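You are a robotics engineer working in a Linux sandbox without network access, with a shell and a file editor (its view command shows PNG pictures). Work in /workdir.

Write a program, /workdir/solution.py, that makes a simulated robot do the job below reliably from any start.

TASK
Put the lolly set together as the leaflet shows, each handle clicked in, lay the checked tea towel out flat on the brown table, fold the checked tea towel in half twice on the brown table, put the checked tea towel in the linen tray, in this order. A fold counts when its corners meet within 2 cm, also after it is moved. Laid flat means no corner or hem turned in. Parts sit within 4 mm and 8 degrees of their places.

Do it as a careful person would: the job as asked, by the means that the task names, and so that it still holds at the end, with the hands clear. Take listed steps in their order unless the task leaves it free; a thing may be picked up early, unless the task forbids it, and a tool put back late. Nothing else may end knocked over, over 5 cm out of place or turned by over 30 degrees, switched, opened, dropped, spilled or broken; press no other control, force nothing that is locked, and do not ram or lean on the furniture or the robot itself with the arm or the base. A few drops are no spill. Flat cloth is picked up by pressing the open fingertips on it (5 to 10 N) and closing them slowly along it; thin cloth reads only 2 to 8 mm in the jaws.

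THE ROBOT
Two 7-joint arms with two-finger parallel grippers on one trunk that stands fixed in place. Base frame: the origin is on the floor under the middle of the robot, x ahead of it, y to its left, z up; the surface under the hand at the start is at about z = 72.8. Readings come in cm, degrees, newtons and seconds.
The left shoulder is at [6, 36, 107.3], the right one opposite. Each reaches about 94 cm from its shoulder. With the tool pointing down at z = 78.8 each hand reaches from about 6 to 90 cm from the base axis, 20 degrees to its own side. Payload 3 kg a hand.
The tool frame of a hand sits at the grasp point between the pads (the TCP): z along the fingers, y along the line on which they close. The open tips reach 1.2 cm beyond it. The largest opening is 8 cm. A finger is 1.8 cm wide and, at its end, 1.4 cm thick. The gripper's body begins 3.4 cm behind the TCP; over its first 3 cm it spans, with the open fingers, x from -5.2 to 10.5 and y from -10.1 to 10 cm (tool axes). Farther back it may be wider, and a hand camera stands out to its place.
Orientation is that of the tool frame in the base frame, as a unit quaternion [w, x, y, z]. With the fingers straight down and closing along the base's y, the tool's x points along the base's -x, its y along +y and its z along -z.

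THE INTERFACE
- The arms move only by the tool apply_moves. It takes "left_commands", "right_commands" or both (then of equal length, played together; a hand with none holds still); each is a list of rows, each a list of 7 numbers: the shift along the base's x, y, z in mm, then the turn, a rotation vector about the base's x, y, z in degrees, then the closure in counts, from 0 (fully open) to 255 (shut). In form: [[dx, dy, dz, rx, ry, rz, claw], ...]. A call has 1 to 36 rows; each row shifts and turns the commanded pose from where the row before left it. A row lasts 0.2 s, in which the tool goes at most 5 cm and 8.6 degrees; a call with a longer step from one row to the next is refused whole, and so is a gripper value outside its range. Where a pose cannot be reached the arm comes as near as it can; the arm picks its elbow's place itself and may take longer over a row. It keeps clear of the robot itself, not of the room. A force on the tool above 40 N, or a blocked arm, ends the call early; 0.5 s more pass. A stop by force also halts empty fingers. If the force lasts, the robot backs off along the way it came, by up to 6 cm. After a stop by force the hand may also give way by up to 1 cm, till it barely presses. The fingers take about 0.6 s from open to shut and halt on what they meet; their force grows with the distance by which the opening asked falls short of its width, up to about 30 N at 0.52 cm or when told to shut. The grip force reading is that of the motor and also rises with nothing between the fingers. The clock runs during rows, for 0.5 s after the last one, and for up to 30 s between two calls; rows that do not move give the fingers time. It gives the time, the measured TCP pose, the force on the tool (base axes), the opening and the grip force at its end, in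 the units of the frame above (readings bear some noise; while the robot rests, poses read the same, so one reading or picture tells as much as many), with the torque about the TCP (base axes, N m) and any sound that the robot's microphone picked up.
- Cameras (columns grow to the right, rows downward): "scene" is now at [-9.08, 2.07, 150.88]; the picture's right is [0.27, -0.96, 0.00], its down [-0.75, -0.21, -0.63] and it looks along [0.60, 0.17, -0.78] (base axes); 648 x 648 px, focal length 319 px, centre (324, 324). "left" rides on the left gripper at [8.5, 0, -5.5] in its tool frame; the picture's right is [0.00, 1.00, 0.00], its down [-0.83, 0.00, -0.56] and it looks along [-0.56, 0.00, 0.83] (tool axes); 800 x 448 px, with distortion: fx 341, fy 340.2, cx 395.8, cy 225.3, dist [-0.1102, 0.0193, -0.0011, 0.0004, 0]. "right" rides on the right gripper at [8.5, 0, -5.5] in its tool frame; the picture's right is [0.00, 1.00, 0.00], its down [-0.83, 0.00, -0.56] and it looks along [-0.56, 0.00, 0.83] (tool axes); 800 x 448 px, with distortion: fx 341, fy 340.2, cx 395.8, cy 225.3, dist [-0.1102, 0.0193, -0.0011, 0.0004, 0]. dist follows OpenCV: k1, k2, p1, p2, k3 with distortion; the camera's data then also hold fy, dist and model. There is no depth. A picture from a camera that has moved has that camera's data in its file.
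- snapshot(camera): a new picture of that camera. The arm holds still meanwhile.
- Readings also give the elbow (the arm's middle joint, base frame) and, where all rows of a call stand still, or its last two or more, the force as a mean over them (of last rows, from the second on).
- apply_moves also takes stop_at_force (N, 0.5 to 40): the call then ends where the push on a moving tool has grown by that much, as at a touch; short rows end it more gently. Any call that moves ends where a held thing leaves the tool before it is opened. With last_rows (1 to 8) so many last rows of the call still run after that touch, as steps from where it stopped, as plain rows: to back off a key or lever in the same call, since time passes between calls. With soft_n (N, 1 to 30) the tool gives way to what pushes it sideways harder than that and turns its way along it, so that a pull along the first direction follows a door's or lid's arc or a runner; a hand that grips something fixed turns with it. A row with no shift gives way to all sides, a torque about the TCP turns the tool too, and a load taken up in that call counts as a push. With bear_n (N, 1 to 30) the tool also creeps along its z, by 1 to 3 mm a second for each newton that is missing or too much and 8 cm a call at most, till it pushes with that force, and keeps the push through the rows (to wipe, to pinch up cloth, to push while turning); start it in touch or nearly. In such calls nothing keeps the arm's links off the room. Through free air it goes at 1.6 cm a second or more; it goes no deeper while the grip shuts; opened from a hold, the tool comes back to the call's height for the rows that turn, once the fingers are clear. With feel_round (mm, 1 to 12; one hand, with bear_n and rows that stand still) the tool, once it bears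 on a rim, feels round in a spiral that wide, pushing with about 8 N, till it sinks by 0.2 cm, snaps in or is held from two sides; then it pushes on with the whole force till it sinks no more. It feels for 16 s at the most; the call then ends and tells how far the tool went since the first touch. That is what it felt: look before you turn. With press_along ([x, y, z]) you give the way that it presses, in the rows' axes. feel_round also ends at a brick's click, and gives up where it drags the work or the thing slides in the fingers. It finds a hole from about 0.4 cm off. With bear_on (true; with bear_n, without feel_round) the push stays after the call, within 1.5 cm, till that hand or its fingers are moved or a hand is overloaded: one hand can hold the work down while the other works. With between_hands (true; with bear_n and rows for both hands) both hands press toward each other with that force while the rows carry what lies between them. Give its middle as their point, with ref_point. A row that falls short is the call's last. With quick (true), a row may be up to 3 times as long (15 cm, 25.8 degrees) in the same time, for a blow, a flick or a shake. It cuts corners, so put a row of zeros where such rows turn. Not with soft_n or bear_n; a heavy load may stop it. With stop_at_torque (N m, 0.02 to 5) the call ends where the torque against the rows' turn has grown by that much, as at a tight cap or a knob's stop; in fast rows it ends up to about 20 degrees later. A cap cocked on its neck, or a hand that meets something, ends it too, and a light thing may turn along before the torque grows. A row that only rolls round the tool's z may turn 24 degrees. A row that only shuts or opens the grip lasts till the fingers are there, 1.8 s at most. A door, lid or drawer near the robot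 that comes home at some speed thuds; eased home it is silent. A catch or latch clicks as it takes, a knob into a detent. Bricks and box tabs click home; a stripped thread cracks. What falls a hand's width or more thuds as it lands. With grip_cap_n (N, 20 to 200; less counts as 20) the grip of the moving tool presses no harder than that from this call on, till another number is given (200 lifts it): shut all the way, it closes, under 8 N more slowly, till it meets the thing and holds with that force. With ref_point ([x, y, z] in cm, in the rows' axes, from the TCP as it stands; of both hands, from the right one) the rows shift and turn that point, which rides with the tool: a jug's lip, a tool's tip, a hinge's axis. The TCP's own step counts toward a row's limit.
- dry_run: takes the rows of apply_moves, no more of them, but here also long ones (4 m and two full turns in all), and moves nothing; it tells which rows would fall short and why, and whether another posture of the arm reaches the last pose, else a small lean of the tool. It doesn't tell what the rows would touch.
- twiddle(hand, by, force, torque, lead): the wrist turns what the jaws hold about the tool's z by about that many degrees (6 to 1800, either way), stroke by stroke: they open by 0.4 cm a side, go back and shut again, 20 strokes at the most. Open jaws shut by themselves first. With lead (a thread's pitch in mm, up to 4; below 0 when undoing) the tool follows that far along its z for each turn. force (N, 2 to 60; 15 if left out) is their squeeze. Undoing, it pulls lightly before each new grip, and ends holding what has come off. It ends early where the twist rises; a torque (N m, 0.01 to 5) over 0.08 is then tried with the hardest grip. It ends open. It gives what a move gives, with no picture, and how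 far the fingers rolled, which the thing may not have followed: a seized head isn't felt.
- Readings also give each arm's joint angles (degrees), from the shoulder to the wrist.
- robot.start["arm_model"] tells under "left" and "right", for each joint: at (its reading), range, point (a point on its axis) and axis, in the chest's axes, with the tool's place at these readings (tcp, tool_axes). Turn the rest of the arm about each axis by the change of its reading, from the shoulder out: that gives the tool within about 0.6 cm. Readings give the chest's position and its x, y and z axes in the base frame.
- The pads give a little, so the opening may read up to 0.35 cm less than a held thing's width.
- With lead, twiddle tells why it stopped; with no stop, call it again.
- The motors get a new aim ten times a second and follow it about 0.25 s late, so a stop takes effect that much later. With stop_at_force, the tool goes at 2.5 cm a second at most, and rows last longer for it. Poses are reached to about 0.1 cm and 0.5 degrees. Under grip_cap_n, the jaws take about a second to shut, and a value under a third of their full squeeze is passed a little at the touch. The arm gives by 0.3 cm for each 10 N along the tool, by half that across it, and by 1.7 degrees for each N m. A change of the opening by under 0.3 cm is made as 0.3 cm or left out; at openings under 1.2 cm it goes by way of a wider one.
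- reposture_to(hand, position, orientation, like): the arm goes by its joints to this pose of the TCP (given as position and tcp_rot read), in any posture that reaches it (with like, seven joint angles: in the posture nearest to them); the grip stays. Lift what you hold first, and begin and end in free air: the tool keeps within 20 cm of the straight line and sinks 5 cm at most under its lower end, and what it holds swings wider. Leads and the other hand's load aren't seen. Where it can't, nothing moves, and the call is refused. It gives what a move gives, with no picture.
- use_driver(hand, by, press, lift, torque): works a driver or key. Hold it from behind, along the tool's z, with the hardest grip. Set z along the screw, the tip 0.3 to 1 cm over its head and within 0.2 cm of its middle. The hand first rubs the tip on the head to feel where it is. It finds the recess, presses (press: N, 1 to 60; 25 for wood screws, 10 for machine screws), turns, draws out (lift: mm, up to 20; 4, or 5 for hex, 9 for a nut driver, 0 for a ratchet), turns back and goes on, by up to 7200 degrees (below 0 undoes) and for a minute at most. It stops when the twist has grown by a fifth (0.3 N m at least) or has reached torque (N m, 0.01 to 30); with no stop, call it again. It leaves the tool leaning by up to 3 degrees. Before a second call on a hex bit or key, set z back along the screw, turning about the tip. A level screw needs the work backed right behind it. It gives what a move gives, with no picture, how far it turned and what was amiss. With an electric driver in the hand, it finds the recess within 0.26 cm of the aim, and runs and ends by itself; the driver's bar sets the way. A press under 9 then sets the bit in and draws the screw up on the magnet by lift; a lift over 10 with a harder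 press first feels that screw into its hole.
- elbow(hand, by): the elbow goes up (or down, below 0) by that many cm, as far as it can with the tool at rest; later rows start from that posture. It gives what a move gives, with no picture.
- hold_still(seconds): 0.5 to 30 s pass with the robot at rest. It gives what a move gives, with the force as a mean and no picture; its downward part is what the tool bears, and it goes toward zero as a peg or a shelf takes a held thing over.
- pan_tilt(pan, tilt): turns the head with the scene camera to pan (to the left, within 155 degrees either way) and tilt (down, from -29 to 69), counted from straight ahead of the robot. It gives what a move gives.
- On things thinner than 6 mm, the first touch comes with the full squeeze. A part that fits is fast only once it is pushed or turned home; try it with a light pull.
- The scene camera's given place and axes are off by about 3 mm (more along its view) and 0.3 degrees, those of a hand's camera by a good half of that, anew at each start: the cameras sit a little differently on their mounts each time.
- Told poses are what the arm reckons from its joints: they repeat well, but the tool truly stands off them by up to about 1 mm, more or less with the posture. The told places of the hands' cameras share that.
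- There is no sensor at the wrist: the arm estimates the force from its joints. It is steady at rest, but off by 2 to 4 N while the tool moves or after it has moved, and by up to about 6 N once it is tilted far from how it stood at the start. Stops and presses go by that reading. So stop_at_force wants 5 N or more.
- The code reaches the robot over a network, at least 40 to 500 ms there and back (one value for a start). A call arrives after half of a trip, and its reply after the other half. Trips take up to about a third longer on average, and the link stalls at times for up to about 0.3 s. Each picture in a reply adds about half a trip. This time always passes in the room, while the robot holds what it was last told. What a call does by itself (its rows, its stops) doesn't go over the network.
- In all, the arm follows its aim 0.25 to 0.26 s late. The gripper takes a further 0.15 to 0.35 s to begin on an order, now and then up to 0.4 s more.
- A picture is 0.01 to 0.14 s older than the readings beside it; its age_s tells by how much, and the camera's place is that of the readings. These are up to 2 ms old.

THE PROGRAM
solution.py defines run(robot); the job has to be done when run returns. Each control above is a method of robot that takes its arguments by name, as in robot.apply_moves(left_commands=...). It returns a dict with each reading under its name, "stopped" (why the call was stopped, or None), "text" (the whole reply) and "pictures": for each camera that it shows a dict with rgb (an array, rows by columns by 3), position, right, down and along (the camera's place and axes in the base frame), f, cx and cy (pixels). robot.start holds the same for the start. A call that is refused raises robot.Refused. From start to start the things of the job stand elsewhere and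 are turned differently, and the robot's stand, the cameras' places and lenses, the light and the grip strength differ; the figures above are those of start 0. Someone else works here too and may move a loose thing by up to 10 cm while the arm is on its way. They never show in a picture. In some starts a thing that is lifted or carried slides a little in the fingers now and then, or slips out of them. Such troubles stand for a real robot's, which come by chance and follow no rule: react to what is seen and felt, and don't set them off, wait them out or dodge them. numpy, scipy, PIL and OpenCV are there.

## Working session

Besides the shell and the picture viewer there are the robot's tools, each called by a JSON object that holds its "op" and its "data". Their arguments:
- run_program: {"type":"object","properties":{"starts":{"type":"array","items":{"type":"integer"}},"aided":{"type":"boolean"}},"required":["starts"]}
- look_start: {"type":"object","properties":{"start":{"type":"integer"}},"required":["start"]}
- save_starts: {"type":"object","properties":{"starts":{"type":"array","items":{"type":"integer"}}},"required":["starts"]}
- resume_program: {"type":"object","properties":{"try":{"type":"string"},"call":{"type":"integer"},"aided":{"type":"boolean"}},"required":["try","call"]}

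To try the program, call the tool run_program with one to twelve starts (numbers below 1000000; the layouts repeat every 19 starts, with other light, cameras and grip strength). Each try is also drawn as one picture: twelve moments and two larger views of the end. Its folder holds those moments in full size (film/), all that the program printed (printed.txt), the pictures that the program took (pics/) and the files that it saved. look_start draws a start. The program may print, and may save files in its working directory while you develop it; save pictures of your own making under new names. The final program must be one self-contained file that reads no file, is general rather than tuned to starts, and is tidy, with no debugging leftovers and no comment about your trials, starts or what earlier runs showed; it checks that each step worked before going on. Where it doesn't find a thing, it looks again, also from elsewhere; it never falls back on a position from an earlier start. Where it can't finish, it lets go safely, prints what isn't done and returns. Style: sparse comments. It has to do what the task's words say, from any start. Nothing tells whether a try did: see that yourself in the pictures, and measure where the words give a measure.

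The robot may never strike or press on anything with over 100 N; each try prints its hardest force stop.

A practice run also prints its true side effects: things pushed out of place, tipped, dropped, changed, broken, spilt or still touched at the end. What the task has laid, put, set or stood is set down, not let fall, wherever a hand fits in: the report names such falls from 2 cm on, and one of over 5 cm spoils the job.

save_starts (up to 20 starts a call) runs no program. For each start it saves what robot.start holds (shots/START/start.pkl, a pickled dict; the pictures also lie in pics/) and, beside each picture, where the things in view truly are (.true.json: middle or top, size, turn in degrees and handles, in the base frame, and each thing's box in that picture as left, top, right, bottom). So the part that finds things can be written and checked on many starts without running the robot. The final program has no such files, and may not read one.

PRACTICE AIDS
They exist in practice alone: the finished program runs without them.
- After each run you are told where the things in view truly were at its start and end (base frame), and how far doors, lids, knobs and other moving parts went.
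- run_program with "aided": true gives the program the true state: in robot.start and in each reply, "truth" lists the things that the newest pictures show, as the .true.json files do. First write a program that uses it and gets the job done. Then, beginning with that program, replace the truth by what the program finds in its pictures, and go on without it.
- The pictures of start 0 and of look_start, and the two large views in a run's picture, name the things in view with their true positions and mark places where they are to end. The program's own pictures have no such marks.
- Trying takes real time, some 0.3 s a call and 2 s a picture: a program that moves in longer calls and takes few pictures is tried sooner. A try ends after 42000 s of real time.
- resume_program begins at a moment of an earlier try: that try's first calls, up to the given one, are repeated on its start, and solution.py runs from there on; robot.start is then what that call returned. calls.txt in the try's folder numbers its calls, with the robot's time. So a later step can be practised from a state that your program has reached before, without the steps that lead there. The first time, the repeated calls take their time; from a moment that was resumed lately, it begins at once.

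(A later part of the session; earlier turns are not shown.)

```bash
cd /workdir && cat src/05_rig.py src/10_vision.py
```

```text
class Rig:
    """The robot, driven by absolute poses."""

    def __init__(self, robot):
        self.robot = robot
        self.state = robot.start
        self.arms = {h: Arm(robot.start, h) for h in HANDS}
        self.asked = {h: OPEN for h in HANDS}
        self.mounts = {h: inverse(self.pose(h)) @ self.shoot(h).told for h in HANDS}
        self.mount_errors = {h: np.eye(4) for h in HANDS}

    def pose(self, hand):
        return read_pose(self.state, hand)

    def place(self, hand):
        return np.array(self.state[hand + "_position"], float)

    def opening(self, hand):
        return float(self.state[hand + "_gripper_width"])

    def force(self, hand):
        return np.array(self.state[hand + "_wrist_force"], float)

    def joints(self, hand):
        return np.array(self.state[hand + "_joint angles"], float)

    def shoot(self, camera):
        return Picture(self.robot.snapshot(camera=camera)["pictures"][camera], camera)

    def look(self, camera):
        picture = self.shoot(camera)
        if camera in HANDS:
            picture.tool, picture.opening = picture.told @ inverse(self.mounts[camera]), self.opening(camera)
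            picture.pose = picture.told @ self.mount_errors[camera]
        return picture

    def row(self, hand, shift=(0, 0, 0), turn=(0, 0, 0)):
        claw = float(np.clip(255 * (1 - self.asked[hand] / OPEN), 0, 255))
        return [*(10.0 * float(s) for s in shift), *map(float, turn), claw]

    def send(self, rows, **options):
        self.state = self.robot.apply_moves(**{h + "_commands": r for h, r in rows.items()}, **options)
        return self.state["stopped"]

    def play(self, tracks, **options):
        """Runs through one pose a row for each hand; returns why it stopped early, or None."""
        count = len(next(iter(tracks.values())))
        for first in range(0, count, 36):
            rows = {}
            for hand, track in tracks.items():
                now, rows[hand] = self.pose(hand), []
                for goal in track[first:first + 36]:
                    shift, turn = goal[:3, 3] - now[:3, 3], rotvec(goal[:3, :3] @ now[:3, :3].T)
                    share = 1 / max(1, norm(shift) / 4.95, norm(turn) / 8.55)
                    rows[hand].append(self.row(hand, shift * share, turn * share))
                    now = blend(now, goal, share)
            stopped = self.send(rows, **options)
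            if stopped:
                return stopped
        return None

    def move_both(self, goals, speed=4.0, turn=8.0, settle=1, **options):
        """Straight moves through each hand's list of poses, in step with each other."""
        ways = {h: [self.pose(h)] + (g if isinstance(g, list) else [g]) for h, g in goals.items()}
        tracks = {h: [] for h in ways}
        for leg in range(len(next(iter(ways.values()))) - 1):
            spans = np.array([gap(way[leg], way[leg + 1]) for way in ways.values()])
            count = max(1, int(np.ceil((spans / [speed, turn]).max())))
            for hand, way in ways.items():
                tracks[hand] += [blend(way[leg], way[leg + 1], (k + 1) / count) for k in range(count)]
        return self.play({h: t + t[-1:] * settle for h, t in tracks.items()}, **options)

    def move(self, hand, goal, **options):
        return self.move_both({hand: goal}, **options)

    def swing(self, goals, joints, speed=4.6):
        """Moves by the joints, which takes the wrists the right way round and keeps the elbows easy."""
        def paths(shares):
            return {h: self.arms[h].path(self.joints(h), joints[h], self.pose(h), goals[h], shares) for h in goals}

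        fine = np.linspace(0, 1, 61)
        steps = np.array([[gap(a, b) for a, b in zip(path, path[1:])] for path in paths(fine).values()])
        rows = np.concatenate([[0], np.cumsum((steps / [speed, 8.2]).max((0, 2)) + 1e-6)])
        shares = np.interp(np.linspace(0, rows[-1], int(rows[-1]) + 2), rows, fine)
        stopped = self.play(paths(np.append(shares[1:], 1.0)))
        for hand, goal in goals.items():
            astray = np.abs(self.joints(hand) - joints[hand]).max() > 30 or not self.is_at(hand, goal)
            if astray and not stopped:
                self.reposture(hand, goal, joints[hand])
        return stopped

    def is_at(self, hand, goal, within=0.5):
        shift, turn = gap(self.pose(hand), goal)
        return shift < within and turn < 6 * within

    def reposture(self, hand, goal, joints):
        x, y, z, w = Rotation.from_matrix(goal[:3, :3]).as_quat().tolist()
        try:
            self.state = self.robot.reposture_to(hand=hand, position=goal[:3, 3].tolist(),
                                                 orientation=[w, x, y, z], like=joints.tolist())
        except self.robot.Refused:
            if not self.is_at(hand, goal):
                raise Failure(f"the {hand} arm finds no way to its goal") from None

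    def grip(self, hands, width, wait=1, **options):
        hands = [hands] if isinstance(hands, str) else list(hands)
        for hand in hands:
            self.asked[hand] = width
        self.send({h: [self.row(h)] * (1 + wait) for h in hands}, **options)
        return self.opening(hands[0])

    def rest(self, seconds=0.5):
        self.state = self.robot.hold_still(seconds=seconds)

    def turn_head(self, pan, tilt):
        self.state = self.robot.pan_tilt(pan=float(pan), tilt=float(tilt))


# ---------------------------------------------------------------- colours

def ramp(value, off, on):
    return np.clip((value - off) / (on - off), 0, 1)


def tints(rgb):
    """Log ratios red/green and green/blue, and the brightness."""
    rgb = rgb.astype(np.float32)
    ln = np.log(rgb + 6)
    return ln[..., 0] - ln[..., 1], ln[..., 1] - ln[..., 2], rgb.max(-1)


def brownness(a, b):
    return ramp(a, 0.08, 0.14) * ramp(b - a, 0.1, 0.04) * ramp(a + b, 1.0, 0.85) * ramp(a - b, 0.2, 0.14)


def backdrop(rgb):
    """The table's colour all over the picture, with its sheen and the cast of the light."""
    small = cv2.resize(rgb, None, fx=0.125, fy=0.125, interpolation=cv2.INTER_AREA).astype(np.float32)
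    brown, log = brownness(*tints(small)[:2])[..., None], np.log(small + 6)
    level = ((log * brown).sum((0, 1)) + 30 * (log.mean() + [0.3, 0, -0.26])) / (brown.sum() + 30)
    for reach in (12, 5, 4):
        weight = brown * np.exp(-((log - level).mean(-1, keepdims=True) / 0.4) ** 2)
        level = ((cv2.GaussianBlur(log * weight, (0, 0), reach) + 0.03 * level)
                 / (cv2.GaussianBlur(weight, (0, 0), reach)[..., None] + 0.03))
    return cv2.resize(np.exp(level).astype(np.float32) - 6, rgb.shape[1::-1])


def colour_map(picture, colour):
    """How much each pixel looks like one of the colours of the job, from 0 to 1."""
    if colour not in picture.cache:
        a, b, light = tints(cv2.GaussianBlur(picture.rgb, (0, 0), 0.6))
        a0, b0, light0 = tints(backdrop(picture.rgb))
        da, db, lighter = a - a0, b - b0, np.log((light + 6) / (light0 + 6))
        grey = ramp((a + b) / (a0 + b0), 0.62, 0.36) * ramp(light, 25, 45)
        deep = ramp(da + db + 0.4 * np.maximum(lighter, 0), 0.28, 0.5) * ramp(da, 0.02, 0.1) * ramp(light, 30, 55)
        washed_out = ramp(lighter, 0.19, 0.29) * ramp(da - 0.35 * db, -0.075, -0.04) * ramp(light, 150, 180)
        picture.cache.update(
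            orange=np.maximum(deep, washed_out) * ramp(db - da, -0.08, -0.01),
            blue=ramp(a + b, -0.2, -0.45) * ramp(b, 0.0, -0.12),
            green=ramp(a, 0.05, -0.2) * ramp(b + 0.5 * a, 0.2, 0.4),
            pale=grey * ramp(a + b, -0.6, -0.35) * ramp(b - a, 0.3, 0.18),
            check=ramp(b - a, 0.12, 0.2) * ramp(a, -0.04, -0.09) * ramp(b + a, 0.25, 0.15) * ramp(b, -0.06, -0.01),
            cloth=grey * ramp(b, -0.2, -0.12) * ramp(b, 0.5, 0.4),
            wood=ramp(db - da, 0.07, 0.13) * ramp(da, 0.12, 0.05) * ramp(db, -0.06, -0.01) * ramp(da, -0.35, -0.25),
            brown=brownness(a, b),
            black=ramp(light, 80, 50))
    return picture.cache[colour]


# ---------------------------------------------------------------- shapes

class Hull:
    """A convex solid."""

    def __init__(self, corners):
        self.corners = np.asarray(corners, float)
        hull = ConvexHull(self.corners)
        self.planes, face = np.unique(hull.equations.round(6), axis=0, return_inverse=True)
        face = face.ravel()
        edges = [(*np.delete(hull.simplices[i], k), face[i], face[j])
                 for i, near in enumerate(hull.neighbors) for k, j in enumerate(near) if face[i] < face[j]]
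        self.edges, self.faces = np.hsplit(np.array(edges), 2)

    def distance(self, points):
        """Signed distance, which near edges errs on the short side."""
        return (points @ self.planes[:, :3].T + self.planes[:, 3]).max(-1)

    def entry(self, eye, points, grow):
        """Where the line from the eye (0) through each point (1) enters the solid; inf if it misses."""
        height = self.planes[:, :3] @ eye + self.planes[:, 3] - grow
        rate = (points - eye) @ self.planes[:, :3].T
        cut = -height / np.where(np.abs(rate) < 1e-9, 1e-9, rate)
        near, far = np.where(rate < 0, cut, -np.inf).max(1), np.where(rate >= 0, cut, np.inf).min(1)
        return np.where((near < far) & (far > 0), near, np.inf)

    def outline(self, eye, spacing):
        """Points on the silhouette and the outward direction at each."""
        facing = self.planes[:, :3] @ eye + self.planes[:, 3] > 0
        a, b = self.corners[self.edges[facing[self.faces[:, 0]] != facing[self.faces[:, 1]]].T]
        outward = unit(np.cross(b - a, a - eye))
        outward *= np.sign(((a - self.corners.mean(0)) * outward).sum(1, keepdims=True))
        counts = np.maximum(1, np.round(norm(np.cross(b - a, unit(a - eye))) / spacing)).astype(int)
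        edge = np.repeat(np.arange(len(a)), counts)
        share = (np.arange(len(edge)) - (np.cumsum(counts) - counts)[edge] + 0.5) / counts[edge]
        return a[edge] + share[:, None] * (b - a)[edge], outward[edge]


def box(low, high):
    return Hull(list(itertools.product(*zip(low, high))))


def taper(*levels):
    """Solid through rectangles given as (z, width in x, width in y)."""
    return Hull([(i * wx / 2, j * wy / 2, z) for z, wx, wy in levels for i in (-1, 1) for j in (-1, 1)])


def turned(*levels):
    """Solid through circles given as (z, diameter)."""
    return Hull([heading(a) * d / 2 + z * Z for z, d in levels for a in np.arange(0, 360, 18)])


class Shape:
    def __init__(self, name, colour, hulls, rests=(), grain=0.6):
        self.name, self.colour, self.hulls = name, colour, hulls
        self.corners = np.vstack([h.corners for h in hulls])
        self.middle = (self.corners.min(0) + self.corners.max(0)) / 2
        self.radius = norm(self.corners - self.middle).max()
        self.rests = [self.resting(R) for R in rests or [np.eye(3)]]
        skin = []
        for hull in hulls:
            for a, b, c in hull.corners[ConvexHull(hull.corners).simplices]:
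                n = int(1.5 * max(norm(b - a), norm(c - a), norm(c - b)) / grain) + 1
                skin += [a + (i * (b - a) + j * (c - a)) / n for i in range(n + 1) for j in range(n + 1 - i)]
        skin = np.vstack([self.corners, skin])
        skin = skin[self.distance(skin) > -0.01]
        self.skin = skin[np.unique(np.round(skin / grain), axis=0, return_index=True)[1]]

    def resting(self, R):
        return frame(-at_height(R @ self.middle, (self.corners @ R.T)[:, 2].min()), R)

    def distance(self, points):
        return np.min([h.distance(points) for h in self.hulls], 0)


class Thing:
    def __init__(self, shape, pose):
        self.shape, self.pose = shape, pose

    @property
    def middle(self):
        return apply(self.pose, self.shape.middle)

    @property
    def skin(self):
        return apply(self.pose, self.shape.skin)

    @property
    def lowest(self):
        return float(apply(self.pose, self.shape.corners)[:, 2].min())

    def distance(self, points):
        return self.shape.distance(apply(inverse(self.pose), points))

    def entry(self, eye, points, grow):
        back = inverse(self.pose)
        return np.min([h.entry(apply(back, eye), apply(back, points), grow) for h in self.shape.hulls], 0)

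    def outline(self, picture, spacing=4.0):
        eye = apply(inverse(self.pose), picture.eye)
        pixel = norm(eye - self.shape.middle) / picture.focal[0]
        found = [h.outline(eye, spacing * pixel) for h in self.shape.hulls]
        points, outward = (np.vstack(part) for part in zip(*found))
        free = np.all([np.isinf(h.entry(eye, points + k * pixel * outward, 0.0))
                       for h in self.shape.hulls for k in (0.5, 2.5)], 0)
        return points[free], outward[free]

    def draw(self, picture, canvas, value=1):
        for hull in self.shape.hulls:
            a, b = apply(self.pose, hull.corners)[hull.edges.T]
            points = np.linspace(a, b, 5).reshape(-1, 3)
            points = points[picture.depth(points) > 1.0]
            if len(points) > 2:
                rim = cv2.convexHull(np.round(16 * picture.project(points)).astype(np.int32))
                cv2.fillConvexPoly(canvas, rim, value, shift=4)
        return canvas
```

```bash
cd /workdir && cat src/12_models.py src/14_fit.py
```

```text
def rounded(wx, wy, cut, *heights):
    return Hull([(i * (wx / 2 - a), j * (wy / 2 - cut + a), z)
                 for i in (-1, 1) for j in (-1, 1) for a in (0, cut) for z in heights])


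# The parts have z up as they sit in the finished set, and x across their thin side.
MOULD = Shape("mould", "pale",
              [taper((0, 1.4, 3.1), (1.6, 2.0, 4.0), (6.4, 2.0, 4.0)), taper((6.4, 2.7, 4.7), (7.2, 2.7, 4.7))],
              [rot(Y, 180), rot(Y, 86), rot(X, 86), np.eye(3)])
HANDLE = Shape("handle", "orange",
               [taper((0, 0.28, 0.5), (0.4, 0.28, 1.0), (4.4, 0.28, 1.0)),
                taper((4.38, 1.15, 3.1), (4.68, 1.45, 3.4), (5.1, 1.45, 3.4)),
                taper((5.1, 2.66, 4.64), (5.38, 2.66, 4.64)), rounded(0.86, 2.18, 0.18, 5.38, 8.5)],
               [rot(Y, 106), rot(Y, 77), rot(X, 111), rot(X, 68)])
FUNNEL = Shape("funnel", "green",
               [turned((0, 0.78), (0.4, 1.1), (2.5, 1.1)), turned((2.45, 1.65), (4.42, 4.32), (5.4, 4.32))],
               [rot(Y, 180), rot(Y, 69), rot(Y, 90)])
STAND = Shape("stand", "blue", [box((-8.2, -3.6, 0), (8.2, 3.6, 4.2)), box((-1.4, 3.6, 0), (1.4, 6.8, 4.2))], grain=0.9)
BLOCK = Shape("block", "wood", [taper((0, 16.4, 5.2), (3.0, 16.4, 5.2))], grain=0.9)
TRAY = Shape("tray", "wood", [rounded(31.0, 23.0, 1.0, 0, 3.5)], grain=1.5)
LEAFLET = Shape("leaflet", "pale", [taper((0, 19.3, 42.0), (26.5, 0.3, 42.0))], grain=2.0)
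TABLE = Shape("table", "brown", [box((0, -64, -3), (70, 64, 0))], grain=30.0)
TABLE_HEIGHT = 72.8
TRAY_FLOOR = 0.6
JAW_ROOM = 0.7

SEATS = ([(MOULD, frame((x, 0, 0.4))) for x in (-5.6, 0, 5.6)]
         + [(HANDLE, frame((x, 0, 2.5))) for x in (-5.6, 0, 5.6)]
         + [(FUNNEL, frame((0, 5.4, 1.8)))])
DEPTHS = {MOULD: 3.8, HANDLE: 5.1, FUNNEL: 2.4}

PAD = Shape("pad", "black", [Hull([(s * x, y, z) for s in (-1, 1) for y in (0.0, 1.02)
                                   for x, z in ((0.8, -0.56), (0.8, 0.95), (0.7, 1.14), (0.52, 1.22))])])
FINGER = Shape("finger", "pale",
               [box((-0.88, 0, -0.58), (0.88, 1.42, TIP)),
                Hull([(s * x, y, z) for s in (-1, 1) for x, y, z in (
                    (0.9, 0.9, -0.5), (0.9, 1.6, -0.5), (1.05, 2.65, -2.5), (1.05, 1.5, -4.0), (1.05, 2.65, -4.0))])])
GRIPPER = Shape("gripper", "pale",
                [taper((-3.4, 3.9, 20.0), (-5.0, 4.2, 20.5), (-10.0, 4.8, 20.2)),
                 box((-5.2, -1.8, -7.6), (-2.0, 1.8, -4.5)),
                 Hull([(x, y, z) for y in (-1.1, 1.1) for x, z in ((7.6, -6.1), (9.35, -4.9), (10.6, -6.7), (8.8, -7.9))]),
                 Hull([(x, y, z + dz) for y in (-0.5, 0.5) for dz in (-0.6, 0.6) for x, z in ((2, -8.8), (8.5, -6.7))]),
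                 rounded(9.2, 9.2, 2.7, -10.0, -28.0)], grain=1.0)


def fingers(tool, opening, shape=FINGER):
    return [Thing(shape, tool @ frame(R=rot(Z, turn)) @ frame(opening / 2 * Y)) for turn in (0, 180)]


def hand_parts(tool, opening):
    return fingers(tool, opening) + [Thing(GRIPPER, tool)]


def clearance(parts, points, enough=3.0):
    """Distance between solids and a cloud of points, up to `enough`."""
    for part in parts:
        local = apply(inverse(part.pose), points)
        for hull in part.shape.hulls:
            reach = max(enough, 0.0)
            near = ((local > hull.corners.min(0) - reach) & (local < hull.corners.max(0) + reach)).all(1)
            if near.any():
                enough = min(enough, float(hull.distance(local[near]).min()))
    return enough


def skin_of(things):
    return np.vstack([t.skin for t in things])


# ---------------------------------------------------------------- fitting shapes to pictures

def match_outline(thing, picture, reach, others=()):
    """Pairs points of the thing's silhouette with the colour edges found within `reach` pixels."""
    local, outward = thing.outline(picture)
    points = apply(thing.pose, local)
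    pixels = picture.project(points)
    keep = picture.inside(pixels, 4) & (picture.depth(points) > 2)
    for other in others:
        if other is not thing and keep.any():
            behind_too = other.shape.colour == thing.shape.colour
            keep[keep] = other.entry(picture.eye, points[keep], 0.15) > (1e3 if behind_too else 1.0)
    if not keep.any():
        return np.zeros((0, 3)), np.zeros((0, 2)), np.zeros((0, 2)), 0
    local, pixels = local[keep], pixels[keep]
    normals = unit(picture.project(apply(thing.pose, local + 0.02 * outward[keep])) - pixels)
    steps = np.arange(-reach - 4, reach + 4.1, 0.5)
    lines = pixels[:, None] + steps[:, None] * normals[:, None]
    profile = sample(picture.rgb, lines).astype(np.float32)
    alike = ndimage.uniform_filter1d(sample(colour_map(picture, thing.shape.colour), lines), 3, axis=1)
    drop = alike[:, 5:-11] - alike[:, 11:-5]
    best = (drop * (1 - 0.35 * np.abs(steps[8:-8]) / reach)).argmax(1)
    rows = np.arange(len(best))
    window = profile[rows[:, None], best[:, None] + np.arange(2, 15)]
    change = window[:, :2].mean(1) - window[:, -2:].mean(1)
    slope = np.maximum(((window[:, :-1] - window[:, 1:]) * change[:, None]).sum(-1), 0)
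    slope = np.maximum(slope - 0.3 * slope.max(1, keepdims=True), 0) + 1e-6
    offset = steps[best + 8] + slope @ np.arange(-2.75, 3, 0.5) / slope.sum(1)
    good = drop[rows, best] > 0.4
    return local[good], (pixels + offset[:, None] * normals)[good], normals[good], len(good)


def fit(thing, views, spread, axes=None, reaches=(10, 6, 4, 3)):
    """Moves the thing until its silhouette lies on the edges in the views.

    A view is a picture with the things that may hide this one. `spread` is the expected error of
    the pose, as shifts and turns in the frame `axes`; a zero holds that freedom fixed. Returns the
    share of the silhouette that lies on an edge.
    """
    axes = frame(thing.middle) if axes is None else axes
    first = inverse(axes) @ thing.pose
    basis = np.diag(np.asarray(spread, float))[np.nonzero(spread)]
    state, errors, total = np.zeros(len(basis)), np.zeros(0), 0

    def residuals(v, matches):
        pose = axes @ twist(v @ basis) @ first
        return np.concatenate([((picture.project(apply(pose, local)) - pixels) * normals).sum(1)
                               for (picture, _), (local, pixels, normals, _) in zip(views, matches)])

    for reach in reaches:
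        matches = [match_outline(thing, picture, reach, others) for picture, others in views]
        total = sum(m[3] for m in matches)
        if sum(len(m[0]) for m in matches) < 8:
            return 0.0
        state, errors = robust_solve(lambda v: residuals(v, matches), state, reach / 4)
        thing.pose = axes @ twist(state @ basis) @ first
    return float(ramp(np.abs(errors), 3.0, 1.0).sum() / total)


def robust_solve(residuals, state, scale):
    """Gauss-Newton with outliers weighed down and a unit prior on the state."""
    unit_steps = np.eye(len(state))
    for widen in (3, 2, 1, 1, 1):
        errors = residuals(state)
        J = np.column_stack([(residuals(state + 1e-3 * e) - errors) * 1e3 for e in unit_steps])
        weight = 4 / (1 + (errors / (scale * widen)) ** 2)
        state = state - np.linalg.solve(J.T @ (weight[:, None] * J) + unit_steps, J.T @ (weight * errors) + state)
    return state, residuals(state)


def calibrate_mount(pictures):
    """How a hand camera truly sits, from where it sees the pads of its own fingers."""
    spread = np.array([0.15, 0.15, 0.25, 0.05, 0.05, 0.2])
    state = np.zeros(6)

    def residuals(v, matches):
        for picture in pictures:
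            picture.pose = picture.told @ twist(v * spread)
        return np.concatenate([((picture.project(apply(pad.pose, local)) - pixels) * normals).sum(1)
                               for picture, pad, (local, pixels, normals, _) in matches])

    for reach in (14, 8, 4, 3):
        matches = [(p, pad, match_outline(pad, p, reach)) for p in pictures for pad in fingers(p.tool, p.opening, PAD)]
        state, errors = robust_solve(lambda v: residuals(v, matches), state, reach / 4)
    return twist(state * spread), float((np.abs(errors) < 1.5).sum() / sum(m[2][3] for m in matches))
```

```bash
cd /workdir && cat src/16_world.py src/18_room.py
```

```text
# ---------------------------------------------------------------- finding things

class Plan:
    """A level grid, on which pictures are laid out as if seen from above."""

    def __init__(self, origin, xs, ys, cell):
        self.origin, self.cell, self.corner = origin, cell, np.array([xs[0], ys[0]], float)
        columns, rows = np.meshgrid(np.arange(round((xs[1] - xs[0]) / cell)), np.arange(round((ys[1] - ys[0]) / cell)))
        self.points = self.place(np.stack([columns, rows], -1))

    def place(self, cells):
        flat = np.asarray(cells, float) * self.cell + self.corner
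        return apply(self.origin, np.concatenate([flat, np.zeros_like(flat[..., :1])], -1))

    def cells(self, points):
        return (apply(inverse(self.origin), points)[..., :2] - self.corner) / self.cell

    def lay(self, picture, image, height=0.0):
        return sample(image, picture.project(self.points + height * Z))


def disc(radius):
    size = 2 * max(int(round(radius)), 0) + 1
    return cv2.getStructuringElement(cv2.MORPH_ELLIPSE, (size, size))


def morph(mask, operation, radius):
    return cv2.morphologyEx(mask.astype(np.uint8), operation, disc(radius)) > 0


def largest(mask, weights=None):
    labels, count = ndimage.label(mask)
    if not count:
        return mask
    return labels == 1 + np.argmax(ndimage.sum_labels(mask if weights is None else weights, labels, 1 + np.arange(count)))


def cells_of(mask):
    return np.argwhere(mask)[:, ::-1].astype(np.float32)


def rectangle(points):
    """Middle, direction of the long side, length and width of the least rectangle round the points."""
    middle, (a, b), turn = cv2.minAreaRect(np.ascontiguousarray(points[:, :2], np.float32))
    return at_height(middle, points[:, 2].mean()), wrap(turn if a >= b else turn + 90, 180), max(a, b), min(a, b)


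def find_table(picture, z):
    """The rectangle of the table's size that has its colour inside and the clearest edges."""
    a, b, light = tints(picture.rgb)
    looks = np.dstack([4 * a, 4 * b, np.log(light + 6)])
    ahead = Plan(frame(z * Z), (45, 85), (-40, 40), 1.0)
    brown = ahead.lay(picture, looks)[ahead.lay(picture, colour_map(picture, "brown")) > 0.5]
    if not len(brown):
        return None
    off = (cv2.blur(looks, (3, 3)) - np.median(brown, 0)) * np.float32([1, 1, 0.5])
    looks = np.dstack([looks, ramp(norm(off) + np.abs(off[..., 0] - off[..., 1]), 0.9, 0.4)])
    found = []
    for turn in np.arange(-24, 24.1, 0.75):
        plan = Plan(frame(z * Z, rot(Z, turn)), (5, 140), (-110, 110), 0.5)
        laid = plan.lay(picture, looks)
        score = 2 * cv2.blur(laid[..., 3], (140, 256))
        for axis, length, half in ((1, 256, 70), (0, 140, 128)):
            smooth = cv2.blur(laid, (1, 25) if axis else (25, 1))
            step = np.tanh(norm((np.roll(smooth, 2, axis) - np.roll(smooth, -2, axis))[..., :3]) / 0.6)
            for side in (-1, 1):
                edge = ndimage.uniform_filter1d(step * np.roll(smooth[..., 3], 3 * side, axis), length, 1 - axis)
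                score += np.roll(edge, -side * half, axis)
        score = score[134:-134, 76:-76]
        row, column = np.unravel_index(score.argmax(), score.shape)
        found.append((score.max(), turn, plan.place([column + 7.5, row + 134])))
    score, turn, front = max(found, key=lambda f: f[0])
    return Thing(TABLE, frame(front, rot(Z, turn))) if score > 1.6 else None


def find_tray(picture, table):
    plan = Plan(table.pose, (0, 70), (-68, 68), 0.5)
    wood = cv2.GaussianBlur(plan.lay(picture, colour_map(picture, "wood"), 2.5), (0, 0), 1.5) > 0.35
    wood = largest(morph(ndimage.binary_fill_holes(wood), cv2.MORPH_OPEN, 3), wood)
    if wood.sum() < 1600:
        return None
    middle, turn, _, _ = rectangle(plan.place(cells_of(wood)))
    tray = Thing(TRAY, frame(middle, rot(Z, turn)))
    return tray if fit(tray, [(picture, hiders(picture))], (2, 2, 0, 0, 0, 5)) > 0.4 else None


def find_leaflet(picture, table):
    plan = Plan(table.pose, (25, 66), (-64, 64), 0.5)
    covered = (plan.lay(picture, colour_map(picture, "pale")) > 0.5) & ~(plan.lay(picture, towel_map(picture)) > 0.5)
    sheet = largest(morph(morph(covered, cv2.MORPH_CLOSE, 1), cv2.MORPH_OPEN, 1))
    lines = np.flatnonzero(sheet.any(1))
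    if len(lines) < 40:
        return None
    foot = plan.place(np.column_stack([sheet[lines].argmax(1), lines]))
    on_line = max((np.abs((foot - a) @ np.cross(unit(b - a), Z)) < 0.6 for a, b in zip(foot, foot[25:])), key=np.sum)
    first, last = foot[on_line][[0, -1]]
    along = unit(last - first)
    leaflet = Thing(LEAFLET, aim(last - 21 * along + 9.65 * np.cross(along, Z), Z, np.cross(along, Z)))
    fit(leaflet, [(picture, ())], (1, 1, 0, 0, 0, 2), reaches=(5, 3))
    return leaflet


def find_heap(picture, table):
    """Points that fill the crumpled towel."""
    plan = Plan(table.pose, (0, 70), (-50, 64), 1.5)
    footprint = plan.lay(picture, towel_map(picture)) > 0.5
    return np.vstack([plan.points[footprint & (plan.lay(picture, towel_map(picture), z) > 0.5)] + z * Z for z in (0.5, 2, 3.5)])


def coverage(thing, pictures, others):
    """Share of the thing's unhidden outside that shows its colour."""
    inner = thing.middle + 0.85 * (thing.skin - thing.middle)
    seen = [np.zeros(1)]
    for picture in pictures:
        shown = picture.inside(picture.project(inner))
        for other in hiders(picture, others):
            shown &= other.entry(picture.eye, inner, 0.1) > 1
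        if shown.any():
            seen.append(sample(colour_map(picture, thing.shape.colour), picture.project(inner[shown])))
    return float(np.concatenate(seen).mean())


def hiders(picture, things=()):
    return list(things) + ([] if picture.tool is None else fingers(picture.tool, picture.opening))


def shadow(picture, things, grow=2):
    canvas = np.zeros((picture.height, picture.width), np.uint8)
    for thing in things:
        thing.draw(picture, canvas)
    return morph(canvas, cv2.MORPH_DILATE, grow)


def towel_map(picture):
    """Pixels of the checked cloth, told from other pale things by its green stripes."""
    if "towel" not in picture.cache:
        per_cm = picture.focal[0] / max(1.3 * (picture.eye[2] - TABLE_HEIGHT), 10.0)
        stripes = morph(colour_map(picture, "check") > 0.5, cv2.MORPH_OPEN, 0.2 * per_cm)
        woven = largest(morph(stripes, cv2.MORPH_CLOSE, 2.2 * per_cm))
        woven &= woven.sum() > 25 * per_cm ** 2
        near = ndimage.distance_transform_edt(~woven) < 3.2 * per_cm if woven.any() else woven
        picture.cache["towel"] = (largest(near & (colour_map(picture, "cloth") > 0.5)) | woven).astype(np.float32)
    return picture.cache["towel"]


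def evidence(picture, colour, known):
    """Per pixel: above 0 where it speaks for a thing of that colour, below 0 where against it."""
    alike = colour_map(picture, colour)
    covering = np.max([colour_map(picture, c) for c in ("orange", "blue", "green", "pale", "wood")], 0)
    votes = alike - 0.3 * (1 - alike) - 1.5 * (1 - covering)
    votes[towel_map(picture) > 0.5] = -0.6
    taken = shadow(picture, [t for t in known if t.shape.colour == colour or t.shape is LEAFLET], 1)
    votes[taken] = np.minimum(votes[taken], 0.0)
    votes[shadow(picture, hiders(picture))] = 0.0
    return votes


def find(shape, pictures, table, known):
    """The best match for one more thing of this shape resting on the table, or None."""
    maps = [evidence(p, shape.colour, known) for p in pictures]

    def votes(points):
        seen = np.array([sample(m, p.project(points)) for p, m in zip(pictures, maps)])
        return seen.sum(0) / np.maximum((seen != 0).sum(0), 2)

    plan = Plan(table.pose, (0, 62), (-64, 64), 0.6)
    rough = np.max([votes(plan.points + z * Z) for z in (0.8, 1.6, 2.6)], 0)
    spots = plan.points[rough > 0.25]
    for other in known:
        spots = spots[other.distance(spots + Z) > 0.3]
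    if not len(spots):
        return None
    spots = spots[::1 + len(spots) // 900]
    probe = shape.skin[::1 + len(shape.skin) // 50]
    probe = shape.middle + 0.9 * (probe - shape.middle)
    guesses = []
    for rest in shape.rests:
        poses = [frame(R=rot(Z, yaw)) @ rest for yaw in range(0, 360, 12)]
        scores = np.array([votes(spots[:, None] + apply(pose, probe)).mean(1) for pose in poses])
        for _ in range(3):
            turn, spot = np.unravel_index(scores.argmax(), scores.shape)
            guesses.append((scores[turn, spot], shifted(poses[turn], spots[spot])))
            scores[:, norm(spots - spots[spot]) < 3] = -9
    best, top = None, 0.0
    for score, pose in guesses:
        if score > max(g[0] for g in guesses) - 0.35:
            thing = Thing(shape, pose)
            share = fit(thing, [(p, hiders(p, known)) for p in pictures if p.tool is not None],
                        (0.8, 0.8, 0.3, 0, 0, 10), reaches=(9, 6, 4, 3))
            filled = votes(apply(thing.pose, probe)).mean()
            if share > 0.4 and filled > 0.25 and share + filled > top:
                best, top = thing, share + filled
                best.score = round(share, 2), round(float(filled), 2)  #D
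    return best


class Room:
    """What stands where, and moves of the arms that keep clear of it."""

    def __init__(self, rig):
        self.rig = rig
        self.table = self.tray = self.leaflet = self.stand = self.block = None
        self.loose, self.seated, self.carried = [], {}, {}
        self.heap = np.zeros((0, 3))

    @property
    def z(self):
        return TABLE_HEIGHT if self.table is None else self.table.pose[2, 3]

    def things(self, but=None):
        fixed = [self.tray, self.leaflet, self.stand, self.block]
        return [t for t in fixed + self.loose + list(self.seated.values()) if t is not None and t is not but]

    def obstacles(self, but=None):
        return np.vstack([np.zeros((1, 3))] + [t.skin for t in self.things(but)])

    def set_height(self, z):
        rise = (z - self.z) * Z
        for thing in [self.table] + self.things():
            thing.pose = shifted(thing.pose, rise)

    def hand_room(self, parts, points):
        return min(clearance(parts, points), *(p.lowest - self.z for p in parts))

    def arm_room(self, hand, joints, points):
        balls = self.rig.arms[hand].balls(joints)[0]
        high = points[points[:, 2] > balls[:, 2].min() - ARM_RADIUS - 4]
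        return norm(balls[:, None] - high).min(initial=balls[:, 2].min() - self.z) - ARM_RADIUS

    def room_between(self, joints):
        """Distance from each arm to the other arm and hand."""
        balls = {h: self.rig.arms[h].balls(joints[h])[0] for h in HANDS}
        room = norm(balls["left"][:, None] - balls["right"]).min() - 2 * ARM_RADIUS
        for hand in HANDS:
            body = Thing(GRIPPER, self.rig.arms[hand].tool_at(joints[hand]))
            room = min(room, body.distance(balls[OTHER[hand]]).min() - ARM_RADIUS)
        return room

    def solids(self, hand, tool):
        parts = hand_parts(tool, self.rig.asked[hand])
        if hand in self.carried:
            shape, hold = self.carried[hand]
            parts.append(Thing(shape, tool @ inverse(hold)))
        return parts

    def swing_room(self, first, last):
        rig, points, room = self.rig, self.obstacles(), np.inf
        for share in np.linspace(0.06, 0.94, 14):
            joints = {h: first[h] + share * (last[h] - first[h]) if h in last else rig.joints(h) for h in HANDS}
            parts = {h: self.solids(h, rig.arms[h].tool_at(joints[h])) for h in HANDS}
            room = min(room, self.room_between(joints), clearance(parts["left"], skin_of(parts["right"])),
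                       *(min(self.hand_room(parts[h], points), self.arm_room(h, joints[h], points)) for h in last))
        return room

    def travel(self, goals, seeds=None):
        """Takes the hands to their goals, by way of a greater height where things are in the way."""
        rig, best = self.rig, None
        ends = {h: rig.arms[h].solve(goal, (seeds or {}).get(h))[0][0] for h, goal in goals.items()}
        for level in (0, 18, 24, 31, 38, 46):
            starts, highs, first, last, slack = {}, {}, {}, {}, 1.0
            for hand, goal in goals.items():
                starts[hand], highs[hand] = (shifted(p, max(0, self.z + level - p[2, 3]) * Z) for p in (rig.pose(hand), goal))
                (first[hand], last[hand]), slacks = rig.arms[hand].solve(
                    [starts[hand], highs[hand]], np.array([rig.joints(hand), ends[hand]]))
                slack = min(slack, *slacks)
            room = self.swing_room(first, last) if slack >= 0 else -9.0
            if best is None or room > best[0] + 0.1:
                best = room, starts, highs, last
            if room > 2.0:
                break
        room, starts, highs, last = best
        log("travel", list(goals), round(room, 1), level)  #D
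        if room < 0.5:
            raise Failure("there is no clear way for the arms")
        self.go(starts)
        self.check(rig.swing(highs, last), highs)
        self.go(goals)

    def go(self, goals, **options):
        if not all(self.rig.is_at(h, goal, 0.03) for h, goal in goals.items()):
            self.check(self.rig.move_both(goals, **options), goals)

    def check(self, stopped, goals):
        if stopped:
            raise Failure(f"a move was stopped: {stopped}")
        if not all(self.rig.is_at(h, goal, 0.6) for h, goal in goals.items()):
            log(self.rig.state["text"])  #D
            raise Failure("a hand did not get to its goal")

    def park(self, hands=HANDS):
        self.travel({h: down([42, 50 * SIDE[h], self.z + 48], 0, 20) for h in hands})

    def vantage(self, hand, target, distance, yaw, lean=-12):
        """The reachable pose nearest to the wished one from which a hand's camera looks at the target."""
        poses, costs = [], []
        for turn, tilt, scale in itertools.product((0, 20, -20, 45, -45), (0, 12, -12, 24, -24, 40), (1, 0.8, 1.2)):
            tool = down((0, 0, 0), yaw + turn, lean + tilt)
            camera = tool @ self.rig.mounts[hand]
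            poses.append(shifted(tool, target - scale * distance * camera[:3, 2] - camera[:3, 3]))
            costs.append(abs(turn) + abs(tilt) + 60 * abs(scale - 1))
        joints, slack = self.rig.arms[hand].solve(poses)
        points = self.obstacles()
        for k in np.argsort(costs + 2 * np.maximum(22 - slack, 0)):
            if slack[k] > 3 and min(self.hand_room(hand_parts(poses[k], OPEN), points),
                                    self.arm_room(hand, joints[k], points)) > 2.5:
                return poses[k]
        return None

    def look_at(self, hand, target, distance, yaws, lean=-12):
        pictures = []
        for yaw in yaws:
            pose = self.vantage(hand, target, distance, yaw, lean)
            if pose is not None:
                self.travel({hand: pose})
                pictures.append(self.rig.look(hand))
        return pictures

    def calibrate_cameras(self):
        pictures = {h: [] for h in HANDS}
        for width in (5.0, 1.5):
            self.rig.grip(HANDS, width)
            for hand in HANDS:
                pictures[hand].append(self.rig.look(hand))
        for hand in HANDS:
            error, share = calibrate_mount(pictures[hand])
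            log("mount", error[:3, 3], share)  #D
            if share > 0.4:
                self.rig.mount_errors[hand] = error

    def find_furniture(self):
        for pan, tilt in ((0, 45), (15, 40), (-15, 50)):
            self.rig.turn_head(pan, tilt)
            picture = self.rig.look("scene")
            self.table = self.table or find_table(picture, self.z)
            if self.table:
                self.tray = self.tray or find_tray(picture, self.table)
                self.leaflet = self.leaflet or find_leaflet(picture, self.table)
                self.heap = find_heap(picture, self.table)
            if self.tray and self.leaflet:
                return
        if self.table is None:
            raise Failure("the table was not found")

    def free_spots(self, xs, ys):
        """Places on the table and the distance of each from its rim and from the nearest thing."""
        spots = Plan(frame(self.z * Z), xs, ys, 2.0).points.reshape(-1, 3)
        local = apply(inverse(self.table.pose), spots)
        rim = np.min([local[:, 0], 70 - local[:, 0], 64 - np.abs(local[:, 1])], 0)
        return spots, rim, cKDTree(np.vstack([self.obstacles(), self.heap])[:, :2]).query(spots[:, :2])[0]
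```

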